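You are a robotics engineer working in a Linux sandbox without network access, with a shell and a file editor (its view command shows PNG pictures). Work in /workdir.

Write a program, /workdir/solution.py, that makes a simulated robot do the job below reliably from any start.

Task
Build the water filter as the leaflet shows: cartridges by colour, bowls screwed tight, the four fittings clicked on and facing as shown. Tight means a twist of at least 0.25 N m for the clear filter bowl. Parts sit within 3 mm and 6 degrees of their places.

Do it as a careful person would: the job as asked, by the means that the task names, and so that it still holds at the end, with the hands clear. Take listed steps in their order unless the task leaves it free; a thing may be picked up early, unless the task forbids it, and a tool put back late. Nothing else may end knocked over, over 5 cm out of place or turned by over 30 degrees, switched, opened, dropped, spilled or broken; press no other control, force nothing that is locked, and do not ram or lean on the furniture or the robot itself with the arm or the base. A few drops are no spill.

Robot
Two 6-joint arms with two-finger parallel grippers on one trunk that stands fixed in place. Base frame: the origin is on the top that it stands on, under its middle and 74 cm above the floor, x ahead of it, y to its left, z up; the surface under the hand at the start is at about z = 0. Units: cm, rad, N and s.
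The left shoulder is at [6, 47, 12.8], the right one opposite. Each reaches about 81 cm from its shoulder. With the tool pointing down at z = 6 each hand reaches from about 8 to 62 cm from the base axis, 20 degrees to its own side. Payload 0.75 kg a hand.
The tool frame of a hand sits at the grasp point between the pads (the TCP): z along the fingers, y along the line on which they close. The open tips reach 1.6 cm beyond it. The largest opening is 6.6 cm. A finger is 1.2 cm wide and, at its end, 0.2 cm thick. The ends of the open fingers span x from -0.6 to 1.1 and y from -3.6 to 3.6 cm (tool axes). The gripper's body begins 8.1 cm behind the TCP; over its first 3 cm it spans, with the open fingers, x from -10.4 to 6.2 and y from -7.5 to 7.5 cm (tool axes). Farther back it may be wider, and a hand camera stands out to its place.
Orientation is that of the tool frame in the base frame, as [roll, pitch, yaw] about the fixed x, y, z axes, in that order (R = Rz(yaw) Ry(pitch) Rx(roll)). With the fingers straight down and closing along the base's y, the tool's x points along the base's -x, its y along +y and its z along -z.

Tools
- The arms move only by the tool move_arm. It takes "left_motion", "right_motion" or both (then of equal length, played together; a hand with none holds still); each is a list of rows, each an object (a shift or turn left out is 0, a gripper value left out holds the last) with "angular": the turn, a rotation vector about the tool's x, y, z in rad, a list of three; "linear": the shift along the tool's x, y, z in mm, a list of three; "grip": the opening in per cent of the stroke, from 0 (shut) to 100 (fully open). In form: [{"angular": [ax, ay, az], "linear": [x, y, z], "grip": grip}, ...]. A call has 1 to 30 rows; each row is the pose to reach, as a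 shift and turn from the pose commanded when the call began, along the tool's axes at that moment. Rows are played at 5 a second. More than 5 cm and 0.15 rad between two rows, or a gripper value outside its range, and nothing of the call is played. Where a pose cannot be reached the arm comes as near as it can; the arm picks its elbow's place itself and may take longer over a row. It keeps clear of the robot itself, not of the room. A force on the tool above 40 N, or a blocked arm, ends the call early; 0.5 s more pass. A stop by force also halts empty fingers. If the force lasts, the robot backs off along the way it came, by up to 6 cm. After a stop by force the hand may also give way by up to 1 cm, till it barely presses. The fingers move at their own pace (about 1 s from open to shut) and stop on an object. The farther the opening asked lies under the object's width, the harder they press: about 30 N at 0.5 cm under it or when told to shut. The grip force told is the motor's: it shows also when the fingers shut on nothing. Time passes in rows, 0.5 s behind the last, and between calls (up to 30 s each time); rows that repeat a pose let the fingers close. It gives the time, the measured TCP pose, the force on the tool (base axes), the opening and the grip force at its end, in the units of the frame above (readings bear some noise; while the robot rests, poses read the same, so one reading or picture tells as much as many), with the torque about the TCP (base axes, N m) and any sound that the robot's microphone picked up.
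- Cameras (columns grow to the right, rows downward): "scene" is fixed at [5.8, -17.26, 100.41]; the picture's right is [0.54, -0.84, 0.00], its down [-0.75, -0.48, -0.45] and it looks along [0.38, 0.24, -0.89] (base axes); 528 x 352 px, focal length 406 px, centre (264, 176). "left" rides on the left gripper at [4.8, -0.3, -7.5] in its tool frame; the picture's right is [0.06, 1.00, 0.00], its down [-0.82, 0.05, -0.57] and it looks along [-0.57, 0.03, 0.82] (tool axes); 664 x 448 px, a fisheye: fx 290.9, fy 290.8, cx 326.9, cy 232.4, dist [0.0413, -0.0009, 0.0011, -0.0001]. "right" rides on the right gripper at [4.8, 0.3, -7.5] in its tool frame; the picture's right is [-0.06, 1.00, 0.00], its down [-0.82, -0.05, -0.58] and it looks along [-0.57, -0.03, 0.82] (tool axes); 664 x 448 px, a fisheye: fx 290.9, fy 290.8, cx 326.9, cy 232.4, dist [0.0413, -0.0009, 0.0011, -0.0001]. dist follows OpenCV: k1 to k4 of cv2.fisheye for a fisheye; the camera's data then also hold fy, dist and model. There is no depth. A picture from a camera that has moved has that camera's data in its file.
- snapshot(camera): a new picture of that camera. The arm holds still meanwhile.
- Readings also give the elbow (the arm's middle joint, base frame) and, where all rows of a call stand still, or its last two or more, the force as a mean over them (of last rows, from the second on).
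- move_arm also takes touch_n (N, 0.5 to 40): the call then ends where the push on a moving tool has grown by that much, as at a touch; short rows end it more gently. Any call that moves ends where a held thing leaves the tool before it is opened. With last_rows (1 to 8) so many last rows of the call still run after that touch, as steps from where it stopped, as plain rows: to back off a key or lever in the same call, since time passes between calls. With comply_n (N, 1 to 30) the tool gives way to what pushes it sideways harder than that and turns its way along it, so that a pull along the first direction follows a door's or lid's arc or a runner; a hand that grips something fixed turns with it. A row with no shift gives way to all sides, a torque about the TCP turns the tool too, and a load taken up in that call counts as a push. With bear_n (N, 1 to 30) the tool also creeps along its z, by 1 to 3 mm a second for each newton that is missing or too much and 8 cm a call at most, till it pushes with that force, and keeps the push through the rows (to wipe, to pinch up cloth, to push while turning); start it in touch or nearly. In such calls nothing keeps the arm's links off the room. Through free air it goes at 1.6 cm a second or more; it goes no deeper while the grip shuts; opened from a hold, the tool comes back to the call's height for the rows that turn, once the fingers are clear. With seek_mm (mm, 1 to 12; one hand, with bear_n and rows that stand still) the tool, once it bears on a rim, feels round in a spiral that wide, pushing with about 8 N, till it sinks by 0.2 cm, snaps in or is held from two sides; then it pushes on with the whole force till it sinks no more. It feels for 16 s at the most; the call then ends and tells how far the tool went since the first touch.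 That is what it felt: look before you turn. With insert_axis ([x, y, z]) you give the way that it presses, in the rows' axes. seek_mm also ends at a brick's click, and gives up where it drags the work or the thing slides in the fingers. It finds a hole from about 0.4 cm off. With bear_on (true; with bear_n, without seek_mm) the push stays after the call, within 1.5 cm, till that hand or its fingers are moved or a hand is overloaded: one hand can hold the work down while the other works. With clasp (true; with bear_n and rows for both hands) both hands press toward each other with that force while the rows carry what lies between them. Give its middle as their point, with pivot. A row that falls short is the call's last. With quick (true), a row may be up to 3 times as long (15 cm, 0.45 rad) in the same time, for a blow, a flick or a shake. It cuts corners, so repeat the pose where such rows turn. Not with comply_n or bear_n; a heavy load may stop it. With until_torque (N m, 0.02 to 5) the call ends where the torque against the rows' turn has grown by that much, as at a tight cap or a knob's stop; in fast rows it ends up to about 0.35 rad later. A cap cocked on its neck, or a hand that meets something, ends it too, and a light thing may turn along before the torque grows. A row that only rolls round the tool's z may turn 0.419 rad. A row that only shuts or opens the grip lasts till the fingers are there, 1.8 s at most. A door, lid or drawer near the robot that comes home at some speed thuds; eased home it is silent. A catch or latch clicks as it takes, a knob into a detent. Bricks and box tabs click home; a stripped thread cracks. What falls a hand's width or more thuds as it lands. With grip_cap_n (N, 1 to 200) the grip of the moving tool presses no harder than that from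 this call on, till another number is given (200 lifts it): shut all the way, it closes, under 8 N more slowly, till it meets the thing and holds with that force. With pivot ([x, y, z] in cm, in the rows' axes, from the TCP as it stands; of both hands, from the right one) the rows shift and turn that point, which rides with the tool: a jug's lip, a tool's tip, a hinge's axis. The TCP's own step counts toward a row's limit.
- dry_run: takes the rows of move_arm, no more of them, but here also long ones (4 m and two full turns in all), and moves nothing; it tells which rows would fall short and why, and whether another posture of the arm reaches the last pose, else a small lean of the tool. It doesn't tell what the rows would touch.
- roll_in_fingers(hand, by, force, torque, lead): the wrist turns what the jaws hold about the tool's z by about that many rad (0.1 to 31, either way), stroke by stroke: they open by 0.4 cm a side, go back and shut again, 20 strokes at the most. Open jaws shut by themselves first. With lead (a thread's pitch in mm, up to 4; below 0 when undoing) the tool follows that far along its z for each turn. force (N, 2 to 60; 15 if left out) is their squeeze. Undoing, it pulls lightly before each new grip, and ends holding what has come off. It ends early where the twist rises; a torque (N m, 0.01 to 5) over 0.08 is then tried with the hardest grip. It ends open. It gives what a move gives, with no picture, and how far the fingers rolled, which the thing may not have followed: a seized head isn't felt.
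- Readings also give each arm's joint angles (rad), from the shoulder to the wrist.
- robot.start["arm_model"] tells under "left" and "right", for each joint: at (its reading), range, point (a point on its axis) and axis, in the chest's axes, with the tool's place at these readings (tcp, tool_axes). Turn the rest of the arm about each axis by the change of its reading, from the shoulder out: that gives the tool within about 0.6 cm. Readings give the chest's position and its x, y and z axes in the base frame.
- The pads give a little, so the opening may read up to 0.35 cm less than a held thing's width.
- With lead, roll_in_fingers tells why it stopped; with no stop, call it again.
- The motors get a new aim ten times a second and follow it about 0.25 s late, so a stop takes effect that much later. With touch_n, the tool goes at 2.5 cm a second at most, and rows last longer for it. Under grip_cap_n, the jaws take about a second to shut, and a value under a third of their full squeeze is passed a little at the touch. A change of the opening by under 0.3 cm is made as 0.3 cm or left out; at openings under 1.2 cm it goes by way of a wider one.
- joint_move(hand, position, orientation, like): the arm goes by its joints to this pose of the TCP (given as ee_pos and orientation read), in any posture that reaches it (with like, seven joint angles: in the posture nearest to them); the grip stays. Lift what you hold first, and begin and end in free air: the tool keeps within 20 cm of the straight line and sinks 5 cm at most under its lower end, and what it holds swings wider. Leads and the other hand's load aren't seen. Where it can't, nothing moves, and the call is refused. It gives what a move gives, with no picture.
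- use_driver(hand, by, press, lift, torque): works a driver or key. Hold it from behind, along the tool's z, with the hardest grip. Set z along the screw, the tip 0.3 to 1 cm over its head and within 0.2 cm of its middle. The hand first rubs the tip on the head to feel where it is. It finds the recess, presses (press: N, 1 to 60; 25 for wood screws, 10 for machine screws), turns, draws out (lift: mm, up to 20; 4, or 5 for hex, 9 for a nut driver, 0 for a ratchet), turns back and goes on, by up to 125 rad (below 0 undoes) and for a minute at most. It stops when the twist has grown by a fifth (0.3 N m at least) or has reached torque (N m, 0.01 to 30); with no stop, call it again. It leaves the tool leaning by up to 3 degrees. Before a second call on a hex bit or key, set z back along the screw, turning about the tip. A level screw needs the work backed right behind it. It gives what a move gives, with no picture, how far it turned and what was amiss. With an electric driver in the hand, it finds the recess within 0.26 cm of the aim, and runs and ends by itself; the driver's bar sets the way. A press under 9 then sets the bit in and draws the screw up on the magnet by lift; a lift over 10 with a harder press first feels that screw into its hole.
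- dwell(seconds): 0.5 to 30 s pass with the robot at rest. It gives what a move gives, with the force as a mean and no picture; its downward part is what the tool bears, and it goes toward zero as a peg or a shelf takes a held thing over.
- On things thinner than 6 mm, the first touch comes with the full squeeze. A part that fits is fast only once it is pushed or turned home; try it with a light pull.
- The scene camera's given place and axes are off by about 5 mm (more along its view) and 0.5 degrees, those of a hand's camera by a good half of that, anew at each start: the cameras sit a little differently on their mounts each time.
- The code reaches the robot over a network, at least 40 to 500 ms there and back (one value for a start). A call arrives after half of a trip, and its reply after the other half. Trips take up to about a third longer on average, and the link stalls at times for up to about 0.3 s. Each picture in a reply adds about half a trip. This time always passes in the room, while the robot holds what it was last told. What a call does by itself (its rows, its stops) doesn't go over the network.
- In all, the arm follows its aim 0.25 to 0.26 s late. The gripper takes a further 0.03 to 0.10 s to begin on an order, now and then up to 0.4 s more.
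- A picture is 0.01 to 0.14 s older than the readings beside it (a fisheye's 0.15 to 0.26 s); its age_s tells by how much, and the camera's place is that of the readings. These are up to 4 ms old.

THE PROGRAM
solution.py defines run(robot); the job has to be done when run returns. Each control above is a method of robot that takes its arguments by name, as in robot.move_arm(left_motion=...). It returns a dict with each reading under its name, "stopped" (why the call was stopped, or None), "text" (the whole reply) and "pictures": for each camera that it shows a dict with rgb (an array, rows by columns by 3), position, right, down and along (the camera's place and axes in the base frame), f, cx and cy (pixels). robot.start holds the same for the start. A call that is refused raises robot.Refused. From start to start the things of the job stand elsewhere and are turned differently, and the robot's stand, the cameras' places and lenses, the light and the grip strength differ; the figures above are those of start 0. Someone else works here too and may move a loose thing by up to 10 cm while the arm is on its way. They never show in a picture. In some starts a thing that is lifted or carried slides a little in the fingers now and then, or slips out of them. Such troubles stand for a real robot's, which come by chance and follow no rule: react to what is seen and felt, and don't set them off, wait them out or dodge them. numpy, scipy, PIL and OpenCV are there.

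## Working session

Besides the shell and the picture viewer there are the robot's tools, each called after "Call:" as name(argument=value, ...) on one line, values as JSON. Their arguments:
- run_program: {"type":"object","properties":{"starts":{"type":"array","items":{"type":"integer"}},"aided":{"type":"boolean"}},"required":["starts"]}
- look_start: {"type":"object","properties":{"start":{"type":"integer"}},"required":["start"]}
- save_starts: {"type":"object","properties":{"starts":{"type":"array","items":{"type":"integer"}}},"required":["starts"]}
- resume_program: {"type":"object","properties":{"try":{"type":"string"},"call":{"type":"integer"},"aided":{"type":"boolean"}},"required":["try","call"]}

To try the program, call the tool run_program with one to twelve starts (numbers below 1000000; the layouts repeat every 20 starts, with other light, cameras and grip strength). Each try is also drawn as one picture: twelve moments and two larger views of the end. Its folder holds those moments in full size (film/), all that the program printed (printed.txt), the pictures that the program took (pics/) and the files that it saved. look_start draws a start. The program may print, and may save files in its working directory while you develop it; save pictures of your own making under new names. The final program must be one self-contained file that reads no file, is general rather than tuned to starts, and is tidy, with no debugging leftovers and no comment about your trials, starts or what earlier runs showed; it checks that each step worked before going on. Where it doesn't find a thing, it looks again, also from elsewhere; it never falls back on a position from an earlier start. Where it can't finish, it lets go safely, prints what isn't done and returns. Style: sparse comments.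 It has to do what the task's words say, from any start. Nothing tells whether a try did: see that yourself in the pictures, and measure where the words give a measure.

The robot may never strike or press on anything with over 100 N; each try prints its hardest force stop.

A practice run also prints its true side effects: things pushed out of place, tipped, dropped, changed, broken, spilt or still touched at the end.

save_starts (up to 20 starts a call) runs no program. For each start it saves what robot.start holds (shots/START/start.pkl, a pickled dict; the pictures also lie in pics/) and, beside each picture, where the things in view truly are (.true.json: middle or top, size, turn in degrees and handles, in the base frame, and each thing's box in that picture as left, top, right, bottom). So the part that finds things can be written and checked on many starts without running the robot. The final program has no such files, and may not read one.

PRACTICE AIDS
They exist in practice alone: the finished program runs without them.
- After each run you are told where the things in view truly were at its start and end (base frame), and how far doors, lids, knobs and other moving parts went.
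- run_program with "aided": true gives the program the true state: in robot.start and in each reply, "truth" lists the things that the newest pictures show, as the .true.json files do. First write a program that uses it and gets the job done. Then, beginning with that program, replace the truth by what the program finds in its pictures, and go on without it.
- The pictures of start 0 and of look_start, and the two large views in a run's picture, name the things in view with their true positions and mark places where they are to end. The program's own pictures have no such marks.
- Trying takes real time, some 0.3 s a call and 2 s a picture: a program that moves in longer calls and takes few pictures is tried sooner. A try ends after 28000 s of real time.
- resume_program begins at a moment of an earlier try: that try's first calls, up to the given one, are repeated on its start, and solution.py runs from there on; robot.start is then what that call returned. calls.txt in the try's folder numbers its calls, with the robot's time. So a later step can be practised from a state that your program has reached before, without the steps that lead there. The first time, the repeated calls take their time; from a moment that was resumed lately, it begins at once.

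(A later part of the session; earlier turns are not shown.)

Call:
run_program(starts=[4,5,6,0,2,20,21,22], aided=true)

```text
start 4: the program ran to its end; ended at 681 s after 310 calls; force stops 0; side effects: none; picture: runs/052_start4/film.png
truly, at the start (base frame, cm): water filter base middle [39.9, 0.3, 3.3], turned -92.0 degrees; red seal ring middle [28.1, 34.2, 2.0], turned -92.0 degrees; yellow filter cartridge middle [44.3, 26.1, 4.9], turned -92.0 degrees; blue end plug middle [36.6, 33.9, 2.3], turned -92.0 degrees; red seal ring middle [27.8, 26.7, 2.0], turned -92.0 degrees; black filter cartridge middle [44.6, 33.6, 4.9], turned -92.0 degrees; blue end plug middle [36.3, 26.4, 2.3], turned -92.0 degrees; red seal ring middle [27.5, 19.2, 2.0], turned -92.0 degrees; green filter cartridge middle [44.0, 18.6, 4.9], turned -92.0 degrees; blue end plug middle [36.0, 18.9, 2.3], turned -92.0 degrees; clear filter bowl middle [42.2, -19.8, 5.8], turned -92.0 degrees; clear filter bowl middle [41.9, -29.8, 5.8], turned -92.0 degrees; clear filter bowl middle [32.7, -33.0, 5.8], turned -92.0 degrees; grey inlet elbow middle [27.2, 9.5, 2.6], turned -92.0 degrees; filter gauge middle [26.9, -0.3, 3.7], turned -92.0 degrees; red filter lever middle [26.7, -8.8, 2.5], turned -92.0 degrees
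truly, at the end (base frame, cm): water filter base middle [39.9, 0.3, 3.3], turned -92.0 degrees; red seal ring middle [28.1, 34.2, 2.0], turned -92.0 degrees; yellow filter cartridge middle [44.3, 26.1, 4.9], turned -92.0 degrees; blue end plug middle [36.6, 33.9, 2.3], turned -92.0 degrees; red seal ring middle [27.8, 26.7, 2.0], turned -92.0 degrees; black filter cartridge middle [44.6, 33.6, 4.9], turned -92.0 degrees; blue end plug middle [36.3, 26.4, 2.3], turned -92.0 degrees; red seal ring middle [27.5, 19.2, 2.0], turned -92.0 degrees; green filter cartridge middle [44.0, 18.6, 4.9], turned -92.0 degrees; blue end plug middle [36.0, 18.9, 2.3], turned -92.0 degrees; clear filter bowl middle [42.0, -8.4, 8.8], turned 95.0 degrees; clear filter bowl middle [41.9, -29.8, 5.8], turned -92.0 degrees; clear filter bowl middle [32.7, -33.0, 5.8], turned -92.0 degrees; grey inlet elbow middle [27.2, 9.5, 2.6], turned -92.0 degrees; filter gauge middle [26.9, -0.3, 3.7], turned -92.0 degrees; red filter lever middle [26.7, -8.8, 2.5], turned -92.0 degrees
Trying again: test drop of spout.
calls 310 pics 76 real 1348

start 5: the program ran to its end; ended at 531 s after 240 calls; force stops 0; side effects: none; picture: runs/052_start5/film.png
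truly, at the start (base frame, cm): water filter base middle [35.9, -3.4, 3.3], turned -89.0 degrees; red seal ring middle [22.0, 29.7, 2.0], turned -89.0 degrees; yellow filter cartridge middle [38.7, 22.6, 4.9], turned -89.0 degrees; blue end plug middle [30.5, 29.9, 2.3], turned -89.0 degrees; red seal ring middle [22.2, 22.2, 2.0], turned -89.0 degrees; black filter cartridge middle [38.5, 30.1, 4.9], turned -89.0 degrees; blue end plug middle [30.7, 22.4, 2.3], turned -89.0 degrees; red seal ring middle [22.4, 14.7, 2.0], turned -89.0 degrees; green filter cartridge middle [38.9, 15.1, 4.9], turned -89.0 degrees; blue end plug middle [30.9, 14.9, 2.3], turned -89.0 degrees; clear filter bowl middle [39.4, -23.4, 5.8], turned -89.0 degrees; clear filter bowl middle [39.6, -33.4, 5.8], turned -89.0 degrees; clear filter bowl middle [30.7, -37.1, 5.8], turned -89.0 degrees; grey inlet elbow middle [22.7, 5.0, 2.6], turned -89.0 degrees; filter gauge middle [22.9, -4.8, 3.7], turned -89.0 degrees; red filter lever middle [23.2, -13.3, 2.5], turned -89.0 degrees
truly, at the end (base frame, cm): water filter base middle [35.9, -3.4, 3.3], turned -89.0 degrees; red seal ring middle [22.0, 29.7, 2.0], turned -89.0 degrees; yellow filter cartridge middle [38.7, 22.6, 4.9], turned -89.0 degrees; blue end plug middle [30.5, 29.9, 2.3], turned -89.0 degrees; red seal ring middle [22.2, 22.2, 2.0], turned -89.0 degrees; black filter cartridge middle [38.5, 30.1, 4.9], turned -89.0 degrees; blue end plug middle [30.7, 22.4, 2.3], turned -89.0 degrees; red seal ring middle [22.4, 14.7, 2.0], turned -89.0 degrees; green filter cartridge middle [38.9, 15.1, 4.9], turned -89.0 degrees; blue end plug middle [30.9, 14.9, 2.3], turned -89.0 degrees; clear filter bowl middle [38.5,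 -12.0, 8.8], turned 77.0 degrees; clear filter bowl middle [39.6, -33.4, 5.8], turned -89.0 degrees; clear filter bowl middle [30.7, -37.1, 5.8], turned -89.0 degrees; grey inlet elbow middle [22.7, 5.0, 2.6], turned -89.0 degrees; filter gauge middle [22.9, -4.8, 3.7], turned -89.0 degrees; red filter lever middle [23.2, -13.3, 2.5], turned -89.0 degrees
Trying again: test drop of spout.
calls 240 pics 58 real 1042

start 6: the program ran to its end; ended at 689 s after 284 calls; force stops 0; side effects: none; picture: runs/052_start6/film.png
truly, at the start (base frame, cm): water filter base middle [39.8, -0.4, 3.3], turned -91.0 degrees; red seal ring middle [27.7, 33.5, 2.0], turned -91.0 degrees; yellow filter cartridge middle [44.0, 25.6, 4.9], turned -91.0 degrees; blue end plug middle [36.2, 33.3, 2.3], turned -91.0 degrees; red seal ring middle [27.5, 26.0, 2.0], turned -91.0 degrees; black filter cartridge middle [44.2, 33.1, 4.9], turned -91.0 degrees; blue end plug middle [36.0, 25.8, 2.3], turned -91.0 degrees; red seal ring middle [27.3, 18.5, 2.0], turned -91.0 degrees; green filter cartridge middle [43.8, 18.1, 4.9], turned -91.0 degrees; blue end plug middle [35.8, 18.3, 2.3], turned -91.0 degrees; clear filter bowl middle [42.3, -20.4, 5.8], turned -91.0 degrees; clear filter bowl middle [42.1, -30.4, 5.8], turned -91.0 degrees; clear filter bowl middle [33.0, -33.7, 5.8], turned -91.0 degrees; grey inlet elbow middle [27.1, 8.8, 2.6], turned -91.0 degrees; filter gauge middle [26.8, -1.0, 3.7], turned -91.0 degrees; red filter lever middle [26.7, -9.5, 2.5], turned -91.0 degrees
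truly, at the end (base frame, cm): water filter base middle [39.9, -0.3, 3.3], turned -91.0 degrees; red seal ring middle [27.7, 33.5, 2.0], turned -91.0 degrees; yellow filter cartridge middle [44.0, 25.6, 4.9], turned -91.0 degrees; blue end plug middle [36.2, 33.3, 2.3], turned -91.0 degrees; red seal ring middle [27.5, 26.0, 2.0], turned -91.0 degrees; black filter cartridge middle [44.2, 33.1, 4.9], turned -91.0 degrees; blue end plug middle [36.0, 25.8, 2.3], turned -91.0 degrees; red seal ring middle [27.3, 18.5, 2.0], turned -91.0 degrees; green filter cartridge middle [43.8, 18.1, 4.9], turned -91.0 degrees; blue end plug middle [35.8, 18.3, 2.3], turned -91.0 degrees; clear filter bowl middle [42.1, -9.0, 8.8], turned 104.0 degrees; clear filter bowl middle [42.1, -30.4, 5.8], turned -91.0 degrees; clear filter bowl middle [33.0, -33.7, 5.8], turned -91.0 degrees; grey inlet elbow middle [27.1, 8.8, 2.6], turned -91.0 degrees; filter gauge middle [26.8, -1.0, 3.7], turned -91.0 degrees; red filter lever middle [26.7, -9.5, 2.5], turned -91.0 degrees
Trying again: test drop of spout.
Trying again: the spout is not seen on its seat.
calls 284 pics 73 real 1276

start 0: the program ran to its end; ended at 636 s after 269 calls; force stops 0; side effects: none; picture: runs/052_start0/film.png
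truly, at the start (base frame, cm): water filter base middle [40.4, -2.5, 3.3], turned -89.0 degrees; red seal ring middle [26.7, 30.7, 2.0], turned -89.0 degrees; yellow filter cartridge middle [43.3, 23.6, 4.9], turned -89.0 degrees; blue end plug middle [35.2, 30.9, 2.3], turned -89.0 degrees; red seal ring middle [26.8, 23.2, 2.0], turned -89.0 degrees; black filter cartridge middle [43.2, 31.1, 4.9], turned -89.0 degrees; blue end plug middle [35.3, 23.4, 2.3], turned -89.0 degrees; red seal ring middle [27.0, 15.7, 2.0], turned -89.0 degrees; green filter cartridge middle [43.5, 16.1, 4.9], turned -89.0 degrees; blue end plug middle [35.5, 15.9, 2.3], turned -89.0 degrees; clear filter bowl middle [43.8, -22.4, 5.8], turned -89.0 degrees; clear filter bowl middle [44.1, -32.4, 5.8], turned -89.0 degrees; clear filter bowl middle [35.1, -36.1, 5.8], turned -89.0 degrees; grey inlet elbow middle [27.2, 6.0, 2.6], turned -89.0 degrees; filter gauge middle [27.4, -3.8, 3.7], turned -89.0 degrees; red filter lever middle [27.7, -12.3, 2.5], turned -89.0 degrees
truly, at the end (base frame, cm): water filter base middle [40.4, -2.5, 3.3], turned -89.0 degrees; red seal ring middle [26.7, 30.7, 2.0], turned -89.0 degrees; yellow filter cartridge middle [43.3, 23.6, 4.9], turned -89.0 degrees; blue end plug middle [35.2, 30.9, 2.3], turned -89.0 degrees; red seal ring middle [26.8, 23.2, 2.0], turned -89.0 degrees; black filter cartridge middle [43.2, 31.1, 4.9], turned -89.0 degrees; blue end plug middle [35.3, 23.4, 2.3], turned -89.0 degrees; red seal ring middle [27.0, 15.7, 2.0], turned -89.0 degrees; green filter cartridge middle [43.5, 16.1, 4.9], turned -89.0 degrees; blue end plug middle [35.5, 15.9, 2.3], turned -89.0 degrees; clear filter bowl middle [43.0,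 -11.0, 8.8], turned 96.0 degrees; clear filter bowl middle [44.1, -32.4, 5.8], turned -89.0 degrees; clear filter bowl middle [35.1, -36.1, 5.8], turned -89.0 degrees; grey inlet elbow middle [27.2, 6.0, 2.6], turned -89.0 degrees; filter gauge middle [27.4, -3.8, 3.7], turned -89.0 degrees; red filter lever middle [27.7, -12.3, 2.5], turned -89.0 degrees
Trying again: test drop of spout.
calls 269 pics 65 real 1173

start 2: the program ran to its end; ended at 609 s after 272 calls; force stops 0; side effects: none; picture: runs/052_start2/film.png
truly, at the start (base frame, cm): water filter base middle [39.8, -0.6, 3.3], turned -88.0 degrees; red seal ring middle [25.8, 32.6, 2.0], turned -88.0 degrees; yellow filter cartridge middle [42.5, 25.5, 4.9], turned -88.0 degrees; blue end plug middle [34.3, 32.8, 2.3], turned -88.0 degrees; red seal ring middle [26.0, 25.1, 2.0], turned -88.0 degrees; black filter cartridge middle [42.3, 33.0, 4.9], turned -88.0 degrees; blue end plug middle [34.5, 25.3, 2.3], turned -88.0 degrees; red seal ring middle [26.3, 17.6, 2.0], turned -88.0 degrees; green filter cartridge middle [42.7, 18.0, 4.9], turned -88.0 degrees; blue end plug middle [34.7, 17.8, 2.3], turned -88.0 degrees; clear filter bowl middle [43.3, -20.5, 5.8], turned -88.0 degrees; clear filter bowl middle [43.6, -30.5, 5.8], turned -88.0 degrees; clear filter bowl middle [34.7, -34.2, 5.8], turned -88.0 degrees; grey inlet elbow middle [26.5, 7.9, 2.6], turned -88.0 degrees; filter gauge middle [26.8, -1.9, 3.7], turned -88.0 degrees; red filter lever middle [27.1, -10.4, 2.5], turned -88.0 degrees
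truly, at the end (base frame, cm): water filter base middle [39.8, -0.6, 3.3], turned -88.0 degrees; red seal ring middle [25.8, 32.6, 2.0], turned -88.0 degrees; yellow filter cartridge middle [42.5, 25.5, 4.9], turned -88.0 degrees; blue end plug middle [34.3, 32.8, 2.3], turned -88.0 degrees; red seal ring middle [26.1, 25.1, 2.0], turned -88.0 degrees; black filter cartridge middle [42.3, 33.0, 4.9], turned -88.0 degrees; blue end plug middle [34.5, 25.3, 2.3], turned -88.0 degrees; red seal ring middle [26.3, 17.6, 2.0], turned -88.0 degrees; green filter cartridge middle [42.8, 18.0, 4.9], turned -88.0 degrees; blue end plug middle [34.8, 17.8, 2.3], turned -88.0 degrees; clear filter bowl middle [42.4, -9.1, 8.8], turned 111.0 degrees; clear filter bowl middle [43.6, -30.5, 5.8], turned -88.0 degrees; clear filter bowl middle [34.7, -34.2, 5.8], turned -88.0 degrees; grey inlet elbow middle [26.5, 7.9, 2.6], turned -88.0 degrees; filter gauge middle [26.8, -1.9, 3.7], turned -88.0 degrees; red filter lever middle [27.1, -10.4, 2.5], turned -88.0 degrees
Trying again: test drop of spout.
calls 272 pics 65 real 1171

start 20: the program ran to its end; ended at 825 s after 311 calls; force stops 0; side effects: none; picture: runs/052_start20/film.png
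truly, at the start (base frame, cm): water filter base middle [40.4, -2.5, 3.3], turned -89.0 degrees; red seal ring middle [26.7, 30.7, 2.0], turned -89.0 degrees; yellow filter cartridge middle [43.3, 23.6, 4.9], turned -89.0 degrees; blue end plug middle [35.2, 30.9, 2.3], turned -89.0 degrees; red seal ring middle [26.8, 23.2, 2.0], turned -89.0 degrees; black filter cartridge middle [43.2, 31.1, 4.9], turned -89.0 degrees; blue end plug middle [35.3, 23.4, 2.3], turned -89.0 degrees; red seal ring middle [27.0, 15.7, 2.0], turned -89.0 degrees; green filter cartridge middle [43.5, 16.1, 4.9], turned -89.0 degrees; blue end plug middle [35.5, 15.9, 2.3], turned -89.0 degrees; clear filter bowl middle [43.8, -22.4, 5.8], turned -89.0 degrees; clear filter bowl middle [44.1, -32.4, 5.8], turned -89.0 degrees; clear filter bowl middle [35.1, -36.1, 5.8], turned -89.0 degrees; grey inlet elbow middle [27.2, 6.0, 2.6], turned -89.0 degrees; filter gauge middle [27.4, -3.8, 3.7], turned -89.0 degrees; red filter lever middle [27.7, -12.3, 2.5], turned -89.0 degrees
truly, at the end (base frame, cm): water filter base middle [40.0, -2.8, 3.3], turned -90.0 degrees; red seal ring middle [26.7, 30.7, 2.0], turned -89.0 degrees; yellow filter cartridge middle [43.3, 23.6, 4.9], turned -89.0 degrees; blue end plug middle [35.2, 30.9, 2.3], turned -89.0 degrees; red seal ring middle [26.8, 23.2, 2.0], turned -89.0 degrees; black filter cartridge middle [43.2, 31.1, 4.9], turned -89.0 degrees; blue end plug middle [35.3, 23.4, 2.3], turned -89.0 degrees; red seal ring middle [27.0, 15.7, 2.0], turned -89.0 degrees; green filter cartridge middle [43.5, 16.1, 4.9], turned -89.0 degrees; blue end plug middle [35.5, 15.9, 2.3], turned -89.0 degrees; clear filter bowl middle [42.4,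 -11.4, 8.8], turned 101.0 degrees; clear filter bowl middle [44.1, -32.4, 5.8], turned -89.0 degrees; clear filter bowl middle [35.1, -36.1, 5.8], turned -89.0 degrees; grey inlet elbow middle [27.2, 6.0, 2.6], turned -89.0 degrees; filter gauge middle [27.4, -3.8, 3.7], turned -89.0 degrees; red filter lever middle [27.7, -12.3, 2.5], turned -89.0 degrees
Trying again: the bowl is not where it was.
Trying again: the spout left the fingers.
Trying again: test drop of spout.
Trying again: the fingers missed the spout.
Trying again: no hand can take the spout to its place.
calls 311 pics 85 real 1436

start 21: the program ran to its end; ended at 501 s after 222 calls; force stops 0; side effects: none; picture: runs/052_start21/film.png
truly, at the start (base frame, cm): water filter base middle [34.7, -2.5, 3.3], turned -93.0 degrees; red seal ring middle [23.5, 31.6, 2.0], turned -93.0 degrees; yellow filter cartridge middle [39.6, 23.3, 4.9], turned -93.0 degrees; blue end plug middle [32.0, 31.2, 2.3], turned -93.0 degrees; red seal ring middle [23.1, 24.2, 2.0], turned -93.0 degrees; black filter cartridge middle [40.0, 30.8, 4.9], turned -93.0 degrees; blue end plug middle [31.6, 23.7, 2.3], turned -93.0 degrees; red seal ring middle [22.7, 16.7, 2.0], turned -93.0 degrees; green filter cartridge middle [39.2, 15.8, 4.9], turned -93.0 degrees; blue end plug middle [31.2, 16.2, 2.3], turned -93.0 degrees; clear filter bowl middle [36.7, -22.6, 5.8], turned -93.0 degrees; clear filter bowl middle [36.2, -32.6, 5.8], turned -93.0 degrees; clear filter bowl middle [27.0, -35.6, 5.8], turned -93.0 degrees; grey inlet elbow middle [22.2, 7.0, 2.6], turned -93.0 degrees; filter gauge middle [21.7, -2.8, 3.7], turned -93.0 degrees; red filter lever middle [21.4, -11.3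, 2.5], turned -93.0 degrees
truly, at the end (base frame, cm): water filter base middle [34.7, -2.5, 3.3], turned -93.0 degrees; red seal ring middle [23.5, 31.6, 2.0], turned -93.0 degrees; yellow filter cartridge middle [39.6, 23.3, 4.9], turned -93.0 degrees; blue end plug middle [32.0, 31.2, 2.3], turned -93.0 degrees; red seal ring middle [23.1, 24.2, 2.0], turned -93.0 degrees; black filter cartridge middle [40.0, 30.8, 4.9], turned -93.0 degrees; blue end plug middle [31.6, 23.7, 2.3], turned -93.0 degrees; red seal ring middle [22.7, 16.7, 2.0], turned -93.0 degrees; green filter cartridge middle [39.2, 15.8, 4.9], turned -93.0 degrees; blue end plug middle [31.2, 16.2, 2.3], turned -93.0 degrees; clear filter bowl middle [36.7, -11.2, 8.8], turned 81.0 degrees; clear filter bowl middle [36.2, -32.6, 5.8], turned -93.0 degrees; clear filter bowl middle [27.0, -35.6, 5.8], turned -93.0 degrees; grey inlet elbow middle [22.2, 7.0, 2.6], turned -93.0 degrees; filter gauge middle [21.7, -2.8, 3.7], turned -93.0 degrees; red filter lever middle [21.4, -11.3, 2.5], turned -93.0 degrees
Trying again: test drop of spout.
calls 222 pics 57 real 1025

start 22: the program ran to its end; ended at 469 s after 222 calls; force stops 0; side effects: none; picture: runs/052_start22/film.png
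truly, at the start (base frame, cm): water filter base middle [39.8, -0.6, 3.3], turned -88.0 degrees; red seal ring middle [25.8, 32.6, 2.0], turned -88.0 degrees; yellow filter cartridge middle [42.5, 25.5, 4.9], turned -88.0 degrees; blue end plug middle [34.3, 32.8, 2.3], turned -88.0 degrees; red seal ring middle [26.0, 25.1, 2.0], turned -88.0 degrees; black filter cartridge middle [42.3, 33.0, 4.9], turned -88.0 degrees; blue end plug middle [34.5, 25.3, 2.3], turned -88.0 degrees; red seal ring middle [26.3, 17.6, 2.0], turned -88.0 degrees; green filter cartridge middle [42.7, 18.0, 4.9], turned -88.0 degrees; blue end plug middle [34.7, 17.8, 2.3], turned -88.0 degrees; clear filter bowl middle [43.3, -20.5, 5.8], turned -88.0 degrees; clear filter bowl middle [43.6, -30.5, 5.8], turned -88.0 degrees; clear filter bowl middle [34.7, -34.2, 5.8], turned -88.0 degrees; grey inlet elbow middle [26.5, 7.9, 2.6], turned -88.0 degrees; filter gauge middle [26.8, -1.9, 3.7], turned -88.0 degrees; red filter lever middle [27.1, -10.4, 2.5], turned -88.0 degrees
truly, at the end (base frame, cm): water filter base middle [39.7, -0.6, 3.3], turned -89.0 degrees; red seal ring middle [25.8, 32.6, 2.0], turned -88.0 degrees; yellow filter cartridge middle [42.5, 25.5, 4.9], turned -88.0 degrees; blue end plug middle [34.3, 32.8, 2.3], turned -88.0 degrees; red seal ring middle [26.0, 25.1, 2.0], turned -88.0 degrees; black filter cartridge middle [42.3, 33.0, 4.9], turned -88.0 degrees; blue end plug middle [34.5, 25.3, 2.3], turned -88.0 degrees; red seal ring middle [26.3, 17.6, 2.0], turned -88.0 degrees; green filter cartridge middle [42.7, 18.0, 4.9], turned -88.0 degrees; blue end plug middle [34.8, 17.8, 2.3], turned -88.0 degrees; clear filter bowl middle [42.4,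 -9.1, 8.8], turned 99.0 degrees; clear filter bowl middle [43.6, -30.5, 5.8], turned -88.0 degrees; clear filter bowl middle [34.7, -34.2, 5.8], turned -88.0 degrees; grey inlet elbow middle [26.5, 7.9, 2.6], turned -88.0 degrees; filter gauge middle [26.8, -1.9, 3.7], turned -88.0 degrees; red filter lever middle [27.1, -10.4, 2.5], turned -88.0 degrees
Trying again: the spout left the fingers.
calls 222 pics 57 real 917
```

```bash
cd /workdir; cp v/solution_053.py solution.py; for s in 4 5 6 0 2 20 21 22; do echo "== $s"; sed -n '/===== spout/,$p' runs/052_start$s/log.txt | grep -E "REVIEW|swivel|!!|REFOUND|DROPPED| pick |push_home|snap" | cut -c1-175 | sed 's/truth None//'; done
```

```text
== 4
  # 143 [0.9s 363] snapshot right 39
  # 147 [0.9s 370] snapshot right 40
  # 152 [1.0s 377] snapshot right 41
152 pick (spout[ 29.74 -21.31   1.26]t6h-5 <28.0 right g20 lean 5 side 180 lift 0.00 to h180 l5 goal [ -4.41 -11.6    2.6 ]t0h0>) -> None
DROPPED spout [ 33.26 -14.72   7.19]t2h-3
!! 156 advance: Trouble test drop of spout
  # 161 [0.9s 400] snapshot right 42
  # 163 [1.0s 411] snapshot right 43
163 REFOUND True spout[ 32.52 -15.03   1.56]t88h110 [ 26.58 -14.02   1.79] 
  # 165 [0.9s 424] snapshot right 44
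  # 169 [0.9s 429] snapshot right 45
  # 174 [1.2s 436] snapshot right 46
174 pick (spout[ 32.72 -15.19   1.53]t88h54 <70.1 right g21 lean 100 side -90 lift 0.00 to h-47 l8 goal [ -5.02 -18.98   1.11]t93h-89>) -> None
  # 177 [1.1s 441] snapshot right 47
  # 182 [1.1s 447] snapshot right 48
  # 187 [2.3s 455] snapshot right 49
  # 193 [0.9s 472] snapshot right 50
  # 197 [0.9s 477] snapshot right 51
  # 203 [1.1s 485] snapshot right 52
203 pick (spout[ 33.6  -18.92   1.81]t93h-93 <46.0 right g21 lean 60 side 90 lift 0.00 to h-0 l60 goal [ -4.41 -11.6    2.6 ]t0h-90>) -> None
  # 208 [1.2s 502] snapshot right 53
  # 216 [1.2s 514] snapshot right 54
  # 221 [2.0s 520] snapshot right 55
  # 223 [2.1s 524] snapshot right 56
  # 226 [1.1s 529] snapshot right 57
  # 232 [1.3s 539] snapshot right 58
  # 237 [2.0s 545] snapshot right 59
  # 239 [2.2s 549] snapshot right 60
  # 242 [1.1s 554] snapshot right 61
  # 250 [1.3s 566] snapshot right 62
  # 255 [2.2s 572] snapshot right 63
  # 257 [1.9s 576] snapshot right 64
  # 260 [1.1s 581] snapshot right 65
  # 268 [1.0s 593] snapshot right 66
  # 272 [1.9s 598] snapshot right 67
  # 274 [1.9s 602] snapshot right 68
  # 278 [1.0s 610] snapshot right 69
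278 REVIEW spout [-0.07 -0.25 -0.1 ] tilt 5.6 yaw -6.1  base [39.67 -0.2  -2.62] [('water filter base', [39.9, 0.3, 3.3], -92.0, 0)]
  # 281 [1.0s 620] snapshot right 70
  # 283 [1.0s 623] snapshot right 71
  # 292 [1.1s 640] snapshot right 72
292 REVIEW spout [-0.14  0.08 -0.02] tilt 0.7 yaw 0.3  base [39.67 -0.24 -2.59] [('water filter base', [39.9, 0.3, 3.3], -92.0, 0)]
292 swivel (spout[ 34.6  -11.54   3.58]t1h-2 [ -4.41 -11.6    2.6 ]t0h-0 -1.68) -> None
  # 295 [1.1s 644] snapshot right 73
  # 297 [1.0s 650] snapshot right 74
  # 302 [16.1s 661] move_arm 13  [34.16, -10.65, 7.54] F [-2.2, -4.6, -2.8] T [0.24, -0.25, -0.01] o 1.33 0.6  heard: snap
  # 306 [1.2s 669] snapshot right 75
306 REVIEW spout [0.09 0.06 0.04] tilt 0.8 yaw -0.0  base [39.67 -0.24 -2.57] [('water filter base', [39.9, 0.3, 3.3], -92.0, 0)]
306 push_home (spout[ 34.84 -11.58   3.64]t1h-3 [ -4.41 -11.6    2.6 ]t0h-0) -> None
  # 310 [0.9s 680] snapshot scene 76
== 5
  # 147 [1.0s 340] snapshot right 39
  # 151 [0.9s 346] snapshot right 40
  # 157 [0.9s 354] snapshot right 41
157 pick (spout[ 27.16 -25.42   1.33]t6h-1 <28.6 right g20 lean 5 side 180 lift 0.00 to h180 l5 goal [ -4.41 -11.6    2.6 ]t0h0>) -> None
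DROPPED spout [ 29.27 -20.41   5.43]t3h0
!! 161 advance: Trouble test drop of spout
  # 166 [0.8s 376] snapshot right 42
  # 168 [0.9s 387] snapshot right 43
168 REFOUND True spout[ 28.97 -21.78   2.24]t97h104 [ 23.07 -22.73   1.46] 
  # 170 [0.9s 401] snapshot right 44
  # 174 [0.9s 406] snapshot right 45
  # 182 [1.1s 415] snapshot right 46
182 pick (spout[ 29.37 -21.64   2.01]t94h147 <55.1 right g21 lean 60 side 90 lift 0.00 to h-165 l60 goal [ -4.41 -11.6    2.6 ]t0h105>) -> None
  # 187 [1.2s 430] snapshot right 47
  # 196 [0.9s 441] snapshot right 48
  # 200 [1.8s 446] snapshot right 49
  # 202 [1.6s 449] snapshot right 50
  # 206 [0.8s 458] snapshot right 51
206 REVIEW spout [-0.22 -0.03  0.  ] tilt 1.3 yaw 0.2  base [35.69 -3.75  1.12] [('water filter base', [35.9, -3.4, 3.3], -89.0, 0)]
  # 209 [0.8s 466] snapshot right 52
  # 211 [0.8s 468] snapshot right 53
  # 222 [0.9s 497] snapshot right 54
222 REVIEW spout [-0.19 -0.02 -0.  ] tilt 1.2 yaw -1.2  base [35.68 -3.76  1.13] [('water filter base', [35.9, -3.4, 3.3], -89.0, 0)]
222 swivel (spout[ 31.31 -15.47   3.6 ]t1h-0 [ -4.41 -11.6    2.6 ]t0h-0 1.84) -> None
  # 224 [0.9s 499] snapshot right 55
  # 228 [1.0s 505] snapshot right 56
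  # 232 [11.3s 512] move_arm 13  [30.93, -15.21, 7.54] F [-2.4, -3.5, -2.4] T [0.21, -0.22, 0.01] o 1.42 0.1  heard: snap
  # 236 [0.8s 520] snapshot right 57
236 REVIEW spout [ 0.04 -0.02 -0.  ] tilt 0.4 yaw -3.8  base [35.69 -3.73  1.14] [('water filter base', [35.9, -3.4, 3.3], -89.0, 0)]
236 push_home (spout[ 31.56 -15.43   3.6 ]t0h-3 [ -4.41 -11.6    2.6 ]t0h-0) -> None
  # 240 [0.5s 531] snapshot scene 58
== 6
  # 140 [1.0s 350] snapshot right 38
  # 142 [0.9s 355] snapshot right 39
  # 149 [1.1s 364] snapshot right 40
149 pick (spout[ 31.06 -21.44   1.29]t6h-3 <28.5 right g20 lean 5 side 180 lift 0.00 to h180 l5 goal [ -4.41 -11.6    2.6 ]t0h0>) -> None
DROPPED spout [ 32.03 -19.33   4.29]t4h-2
!! 153 advance: Trouble test drop of spout
  # 158 [0.8s 387] snapshot right 41
  # 160 [1.0s 398] snapshot right 42
160 REFOUND True spout[ 31.72 -17.95   1.31]t86h-9 [ 25.71 -17.53   1.19] 
  # 163 [1.0s 419] snapshot right 43
  # 167 [0.9s 424] snapshot right 44
  # 175 [1.1s 434] snapshot right 45
175 pick (spout[ 31.77 -17.82   1.31]t88h-12 <48.0 right g21 lean 60 side 90 lift 0.00 to h-0 l60 goal [ -4.41 -11.6    2.6 ]t0h-90>) -> None
  # 180 [1.2s 452] snapshot right 46
  # 188 [1.1s 463] snapshot right 47
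  # 193 [2.1s 469] snapshot right 48
  # 195 [1.8s 473] snapshot right 49
  # 199 [0.9s 481] snapshot right 50
!! 199 advance: Trouble the spout is not seen on its seat
  # 201 [0.9s 487] snapshot right 51
  # 204 [1.0s 499] snapshot right 52
  # 206 [1.0s 508] snapshot right 53
  # 208 [0.9s 518] snapshot right 54
  # 210 [1.0s 529] snapshot right 55
  # 212 [1.0s 540] snapshot right 56
  # 214 [1.0s 552] snapshot right 57
  # 216 [1.0s 563] snapshot right 58
216 REFOUND True spout[ 35.87 -11.68   3.94]t10h-70 [34.45 -8.78  9.02] 
  # 219 [0.8s 576] snapshot right 59
  # 223 [0.9s 583] snapshot right 60
  # 230 [1.0s 592] snapshot right 61
230 pick (spout[ 35.9  -11.71   4.18]t11h-70 <24.5 right g20 lean 5 side 180 lift 0.00 to h180 l5 goal [ -4.41 -11.6    2.6 ]t0h0>) -> None
  # 234 [1.0s 603] snapshot right 62
  # 242 [1.0s 614] snapshot right 63
  # 247 [1.9s 620] snapshot right 64
  # 249 [1.9s 624] snapshot right 65
  # 252 [0.8s 632] snapshot right 66
252 REVIEW spout [-0.26 -0.05  0.17] tilt 1.3 yaw 2.8  base [40.46 -0.07 -0.98] [('water filter base', [39.9, -0.3, 3.3], -91.0, 0)]
  # 255 [0.9s 636] snapshot right 67
  # 259 [0.9s 641] snapshot right 68
  # 266 [0.9s 651] snapshot right 69
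266 REVIEW spout [-0.2  -0.01  0.37] tilt 1.2 yaw -0.8  base [40.46 -0.06 -0.98] [('water filter base', [39.9, -0.3, 3.3], -91.0, 0)]
266 swivel (spout[ 35.65 -11.59   3.97]t1h-2 [ -4.41 -11.6    2.6 ]t0h-0 0.05) -> None
  # 269 [1.0s 655] snapshot right 70
  # 273 [1.3s 663] snapshot right 71
  # 277 [11.1s 670] move_arm 13  [34.95, -12.88, 7.46] F [4.9, 6.4, 1.4] T [-0.13, 0.04, 0.02] o 1.31 0.0  heard: snap
  # 281 [1.0s 678] snapshot right 72
281 REVIEW spout [0.11 0.07 0.11] tilt 1.0 yaw -0.6  base [40.46 -0.07 -0.97] [('water filter base', [39.9, -0.3, 3.3], -91.0, 0)]
281 push_home (spout[ 35.96 -11.52   3.71]t1h-2 [ -4.41 -11.6    2.6 ]t0h-0) -> None
  # 284 [0.6s 688] snapshot scene 73
== 0
  # 147 [1.0s 373] snapshot right 39
  # 149 [1.1s 379] snapshot right 40
  # 155 [1.2s 387] snapshot right 41
155 pick (spout[ 31.35 -24.36   1.35]t6h-1 <28.5 right g20 lean 5 side 180 lift 0.00 to h180 l5 goal [ -4.41 -11.6    2.6 ]t0h0>) -> None
DROPPED spout [ 34.5  -17.21   7.31]t2h1
!! 159 advance: Trouble test drop of spout
  # 164 [0.9s 412] snapshot right 42
  # 166 [1.1s 423] snapshot right 43
166 REFOUND True spout[ 33.24 -18.73   2.  ]t93h90 [ 27.57 -20.76   1.65] 
  # 169 [1.1s 439] snapshot right 44
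  # 173 [1.0s 444] snapshot right 45
  # 178 [1.1s 451] snapshot right 46
178 pick (spout[ 33.12 -18.68   2.11]t93h90 <66.2 right g21 lean 90 side 90 lift 0.00 to h7 l4 goal [ -4.71 -18.12   1.11]t93h49>) -> None
  # 181 [1.2s 457] snapshot right 47
  # 186 [1.3s 463] snapshot right 48
  # 189 [1.5s 469] snapshot right 49
  # 194 [1.0s 482] snapshot right 50
  # 198 [1.0s 487] snapshot right 51
  # 203 [1.5s 495] snapshot right 52
203 pick (spout[ 35.33 -20.95   2.14]t92h48 <44.4 right g21 lean 50 side 90 lift 0.07 to h-150 l50 goal [ -4.41 -11.6    2.6 ]t0h120>) -> None
  # 208 [1.3s 514] snapshot right 53
  # 216 [1.4s 526] snapshot right 54
  # 220 [1.3s 530] snapshot right 55
  # 226 [1.4s 538] snapshot right 56
  # 228 [2.4s 542] snapshot right 57
  # 232 [1.2s 551] snapshot right 58
232 REVIEW spout [-0.26 -0.03 -0.02] tilt 1.3 yaw -3.4  base [39.87 -2.63  1.23] [('water filter base', [40.4, -2.5, 3.3], -89.0, 0)]
  # 235 [1.1s 559] snapshot right 59
  # 239 [1.0s 565] snapshot right 60
  # 253 [1.1s 599] snapshot right 61
253 REVIEW spout [-0.25 -0.05  0.05] tilt 1.1 yaw -0.2  base [39.87 -2.64  1.23] [('water filter base', [40.4, -2.5, 3.3], -89.0, 0)]
253 swivel (spout[ 35.46 -14.38   3.65]t1h1 [ -4.41 -11.6    2.6 ]t0h-0 2.04) -> None
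  # 255 [1.0s 602] snapshot right 62
  # 257 [1.0s 607] snapshot right 63
  # 261 [8.7s 615] move_arm 13  [35.6, -13.73, 7.52] F [4.3, 2.8, 3.4] T [-0.01, 0.05, 0.03] o 1.4 0.1  heard: snap
  # 265 [0.9s 624] snapshot right 64
265 REVIEW spout [ 0.06 -0.01  0.04] tilt 0.4 yaw -0.6  base [39.88 -2.65  1.24] [('water filter base', [40.4, -2.5, 3.3], -89.0, 0)]
265 push_home (spout[ 35.78 -14.35   3.64]t0h1 [ -4.41 -11.6    2.6 ]t0h-0) -> None
  # 269 [0.6s 635] snapshot scene 65
== 2
  # 143 [1.0s 347] snapshot right 38
  # 147 [0.9s 354] snapshot right 39
  # 155 [1.0s 363] snapshot right 40
155 pick (spout[ 31.49 -22.48   1.32]t6h-0 <27.7 right g20 lean 5 side 180 lift 0.00 to h180 l5 goal [ -4.41 -11.6    2.6 ]t0h0>) -> None
DROPPED spout [ 34.03 -16.43   7.38]t2h1
!! 159 advance: Trouble test drop of spout
  # 164 [0.8s 386] snapshot right 41
  # 166 [0.9s 397] snapshot right 42
  # 168 [1.0s 407] snapshot right 43
  # 170 [0.9s 417] snapshot right 44
170 REFOUND True spout[ 34.08 -17.91   1.79]t91h159 [ 28.17 -19.09   1.69] 
  # 172 [1.0s 429] snapshot right 45
  # 176 [1.9s 434] snapshot right 46
  # 184 [1.0s 443] snapshot right 47
184 pick (spout[ 34.   -17.78   1.93]t93h137 <79.5 right g9 lean 90 side 90 lift 0.00 to h7 l4 goal [ -5.21 -18.12   1.11]t93h49>) -> None
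  # 187 [1.2s 448] snapshot right 48
  # 191 [2.7s 452] snapshot right 49
  # 197 [1.0s 461] snapshot right 50
  # 202 [1.0s 472] snapshot right 51
  # 206 [1.1s 477] snapshot right 52
  # 213 [1.0s 486] snapshot right 53
213 pick (spout[ 35.39 -19.11   1.93]t92h47 <44.4 right g21 lean 50 side 90 lift 0.08 to h-150 l50 goal [ -4.41 -11.6    2.6 ]t0h120>) -> None
  # 218 [1.0s 504] snapshot right 54
  # 227 [0.9s 516] snapshot right 55
  # 232 [1.0s 522] snapshot right 56
  # 234 [1.9s 525] snapshot right 57
  # 238 [0.9s 534] snapshot right 58
238 REVIEW spout [-0.17 -0.02  0.  ] tilt 1.0 yaw -0.1  base [39.81 -0.66  1.75] [('water filter base', [39.8, -0.6, 3.3], -88.0, 0)]
  # 241 [1.0s 541] snapshot right 59
  # 243 [0.9s 544] snapshot right 60
  # 256 [0.9s 576] snapshot right 61
256 REVIEW spout [-0.15  0.03 -0.02] tilt 0.7 yaw 2.0  base [39.81 -0.68  1.75] [('water filter base', [39.8, -0.6, 3.3], -88.0, 0)]
256 swivel (spout[ 35.6  -12.38   3.58]t1h4 [ -4.41 -11.6    2.6 ]t0h-0 2.09) -> None
  # 258 [1.0s 578] snapshot right 62
  # 260 [0.8s 583] snapshot right 63
  # 264 [11.1s 590] move_arm 13  [35.28, -12.6, 7.49] F [0.2, -0.1, 1.1] T [0.15, -0.09, 0.01] o 1.38 0.1  heard: snap
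  # 268 [0.8s 598] snapshot right 64
268 REVIEW spout [0.12 0.1  0.08] tilt 1.2 yaw 4.8  base [39.81 -0.69  1.76] [('water filter base', [39.8, -0.6, 3.3], -88.0, 0)]
268 push_home (spout[ 35.88 -12.31   3.68]t1h7 [ -4.41 -11.6    2.6 ]t0h-0) -> None
  # 272 [0.5s 609] snapshot scene 65
== 20
  # 143 [0.8s 359] snapshot right 40
  # 147 [0.9s 365] snapshot right 41
!! 152 pick: Trouble the spout left the fingers
  # 158 [0.9s 387] snapshot right 42
  # 160 [0.8s 398] snapshot right 43
160 REFOUND True spout[ 34.52 -23.52   1.79]t92h-110 [ 28.54 -22.91   1.54] 
  # 162 [0.8s 412] snapshot right 44
  # 166 [0.8s 416] snapshot right 45
  # 172 [0.8s 423] snapshot right 46
172 pick (spout[ 34.43 -23.61   1.97]t93h-129 <46.4 right g21 lean 60 side 90 lift 0.00 to h-0 l60 goal [ -4.41 -11.6    2.6 ]t0h-90>) -> None
DROPPED spout [ 34.11 -18.96   7.72]t35h-60
!! 177 advance: Trouble test drop of spout
  # 181 [0.8s 443] snapshot right 47
  # 183 [0.8s 454] snapshot right 48
  # 185 [1.1s 464] snapshot right 49
  # 187 [0.8s 473] snapshot right 50
187 REFOUND True spout[ 37.53 -22.87   2.28]t92h-79 [ 40.51 -17.66   1.86] 
  # 190 [0.8s 488] snapshot right 51
  # 192 [0.9s 490] snapshot right 52
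  # 197 [0.9s 496] snapshot right 53
197 pick (spout[ 37.53 -22.87   2.28]t92h-79 <70.8 right g21 lean 110 side 90 lift 0.00 to h7 l18 goal [ -4.21 -17.62   1.11]t93h49>) -> None
  # 201 [0.9s 507] snapshot right 54
  # 203 [0.8s 509] snapshot right 55
  # 208 [1.0s 516] snapshot right 56
  # 213 [0.9s 527] snapshot right 57
  # 217 [1.0s 531] snapshot right 58
  # 223 [0.8s 538] snapshot right 59
223 pick (spout[ 35.94 -20.35   2.05]t92h46 <44.4 right g21 lean 50 side 90 lift 0.07 to h-150 l50 goal [ -4.41 -11.6    2.6 ]t0h120>) -> None
  # 228 [0.9s 556] snapshot right 60
  # 236 [0.9s 566] snapshot right 61
  # 240 [0.9s 570] snapshot right 62
  # 242 [1.2s 574] snapshot right 63
  # 246 [0.7s 582] snapshot right 64
246 REVIEW spout [0.25 0.16 0.02] tilt 0.6 yaw 1.5  base [39.86 -2.55  1.26] [('water filter base', [40.4, -2.5, 3.3], -89.0, 0)]
  # 249 [0.8s 589] snapshot right 65
  # 251 [0.7s 591] snapshot right 66
!! 254 swivel: Trouble the fingers missed the spout
  # 259 [0.7s 606] snapshot right 67
  # 261 [0.9s 617] snapshot right 68
  # 263 [0.7s 627] snapshot right 69
  # 265 [0.7s 637] snapshot right 70
  # 267 [0.7s 647] snapshot right 71
  # 269 [0.8s 657] snapshot right 72
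  # 271 [0.8s 667] snapshot right 73
  # 273 [0.7s 675] snapshot right 74
  # 275 [0.8s 687] snapshot right 75
  # 277 [1.0s 696] snapshot right 76
  # 279 [0.9s 705] snapshot right 77
279 REFOUND True spout[45.18 14.85  3.59]t88h-49 [42.85  9.3   3.84] 
!! 279 advance: Trouble no hand can take the spout to its place
  # 282 [0.8s 723] snapshot left 78
  # 285 [0.8s 738] snapshot right 79
  # 288 [0.9s 755] snapshot left 80
  # 291 [0.9s 769] snapshot right 81
291 REFOUND True spout[ 35.61 -14.01   3.92]t4h2 [ 33.04 -14.41   9.36] 
  # 295 [0.9s 789] snapshot right 82
  # 297 [1.3s 794] snapshot right 83
  # 303 [14.5s 807] move_arm 13  [35.52, -13.63, 7.57] F [10.0, 9.7, -1.3] T [-0.73, 0.92, -0.37] o 1.52 3.6  heard: snap
  # 307 [0.8s 814] snapshot right 84
307 REVIEW spout [ 0.13 -0.01  0.15] tilt 0.9 yaw 0.3  base [39.42 -2.88  0.11] [('water filter base', [40.0, -2.8, 3.3], -90.0, 0)]
307 push_home (spout[ 35.16 -14.49   3.75]t1h0 [ -4.41 -11.6    2.6 ]t0h-0) -> None
  # 311 [0.4s 825] snapshot scene 85
== 21
  # 138 [0.9s 325] snapshot right 38
  # 142 [0.9s 331] snapshot right 39
  # 147 [0.9s 337] snapshot right 40
147 pick (spout[ 25.09 -23.61   1.43]t6h-5 <28.3 right g20 lean 5 side 180 lift 0.00 to h180 l5 goal [ -4.41 -11.6    2.6 ]t0h0>) -> None
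DROPPED spout [ 26.99 -19.73   6.31]t3h-4
!! 151 advance: Trouble test drop of spout
  # 156 [0.8s 358] snapshot right 41
  # 158 [0.8s 369] snapshot right 42
158 REFOUND True spout[ 26.73 -21.04   1.94]t94h163 [ 20.74 -21.63   1.7 ] 
  # 160 [1.0s 383] snapshot right 43
  # 164 [0.8s 387] snapshot right 44
  # 170 [0.8s 394] snapshot right 45
170 pick (spout[ 26.69 -21.     2.  ]t95h155 <49.1 right g21 lean 60 side 90 lift 0.21 to h-150 l60 goal [ -4.41 -11.6    2.6 ]t0h120>) -> None
  # 175 [1.0s 408] snapshot right 46
  # 181 [0.9s 417] snapshot right 47
  # 183 [1.2s 419] snapshot right 48
  # 185 [1.3s 423] snapshot right 49
  # 189 [1.0s 430] snapshot right 50
189 REVIEW spout [-0.14 -0.02  0.11] tilt 1.3 yaw 2.0  base [35.09 -2.54 -2.9 ] [('water filter base', [34.7, -2.5, 3.3], -93.0, 0)]
  # 192 [2.2s 438] snapshot right 51
  # 194 [0.8s 440] snapshot right 52
  # 206 [0.8s 469] snapshot right 53
206 REVIEW spout [-0.2  -0.02  0.09] tilt 1.0 yaw -0.0  base [35.1  -2.55 -2.91] [('water filter base', [34.7, -2.5, 3.3], -93.0, 0)]
206 swivel (spout[ 29.91 -13.92   3.69]t1h-3 [ -4.41 -11.6    2.6 ]t0h-0 2.13) -> None
  # 208 [0.8s 472] snapshot right 54
  # 210 [1.0s 476] snapshot right 55
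  # 214 [11.8s 483] move_arm 13  [29.84, -14.57, 7.35] F [2.5, 2.7, -0.1] T [0.07, -0.13, 0.01] o 1.32 0.1  heard: snap
  # 218 [0.8s 490] snapshot right 56
218 REVIEW spout [ 0.05 -0.04  0.17] tilt 0.4 yaw -0.7  base [35.1  -2.55 -2.91] [('water filter base', [34.7, -2.5, 3.3], -93.0, 0)]
218 push_home (spout[ 30.16 -13.95   3.77]t0h-4 [ -4.41 -11.6    2.6 ]t0h-0) -> None
  # 222 [0.4s 500] snapshot scene 57
== 22
  # 142 [0.8s 321] snapshot right 38
  # 146 [0.8s 327] snapshot right 39
!! 150 pick: Trouble the spout left the fingers
  # 156 [0.8s 348] snapshot right 40
  # 158 [1.1s 358] snapshot right 41
158 REFOUND True spout[ 31.69 -22.48   1.71]t24h2 [ 27.28 -22.48   5.81] 
  # 160 [0.8s 373] snapshot right 42
  # 162 [0.9s 377] snapshot right 43
  # 169 [0.9s 384] snapshot right 44
169 pick (spout[ 31.58 -22.41   2.  ]t24h3 <40.0 right g20 lean 10 side 180 lift 0.00 to h180 l10 goal [ -4.41 -11.6    2.6 ]t0h-0>) -> None
  # 173 [0.9s 394] snapshot right 45
  # 179 [0.8s 402] snapshot right 46
  # 182 [0.9s 404] snapshot right 47
  # 188 [1.2s 410] snapshot right 48
  # 190 [1.2s 413] snapshot right 49
  # 193 [0.8s 419] snapshot right 50
193 REVIEW spout [-0.15  0.    0.48] tilt 0.3 yaw 0.4  base [39.86 -0.66  1.74] [('water filter base', [39.7, -0.6, 3.3], -89.0, 0)]
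  # 196 [0.8s 423] snapshot right 51
  # 198 [0.8s 425] snapshot right 52
  # 205 [0.8s 436] snapshot right 53
205 REVIEW spout [-0.1   0.08  0.14] tilt 1.0 yaw -1.0  base [39.86 -0.65  1.73] [('water filter base', [39.7, -0.6, 3.3], -89.0, 0)]
205 swivel (spout[ 35.7  -12.3    3.74]t1h1 [ -4.41 -11.6    2.6 ]t0h-0 -0.87) -> None
  # 208 [0.9s 440] snapshot right 54
  # 210 [0.9s 444] snapshot right 55
  # 214 [11.4s 451] move_arm 13  [35.32, -12.57, 7.51] F [0.6, -0.8, -2.6] T [0.09, -0.12, 0.03] o 1.4 0.0  heard: snap
  # 218 [0.8s 458] snapshot right 56
218 REVIEW spout [ 0.09 -0.    0.17] tilt 0.6 yaw -1.7  base [39.86 -0.65  1.73] [('water filter base', [39.7, -0.6, 3.3], -89.0, 0)]
218 push_home (spout[ 35.89 -12.38   3.77]t1h0 [ -4.41 -11.6    2.6 ]t0h-0) -> None
  # 222 [0.5s 469] snapshot scene 57
```

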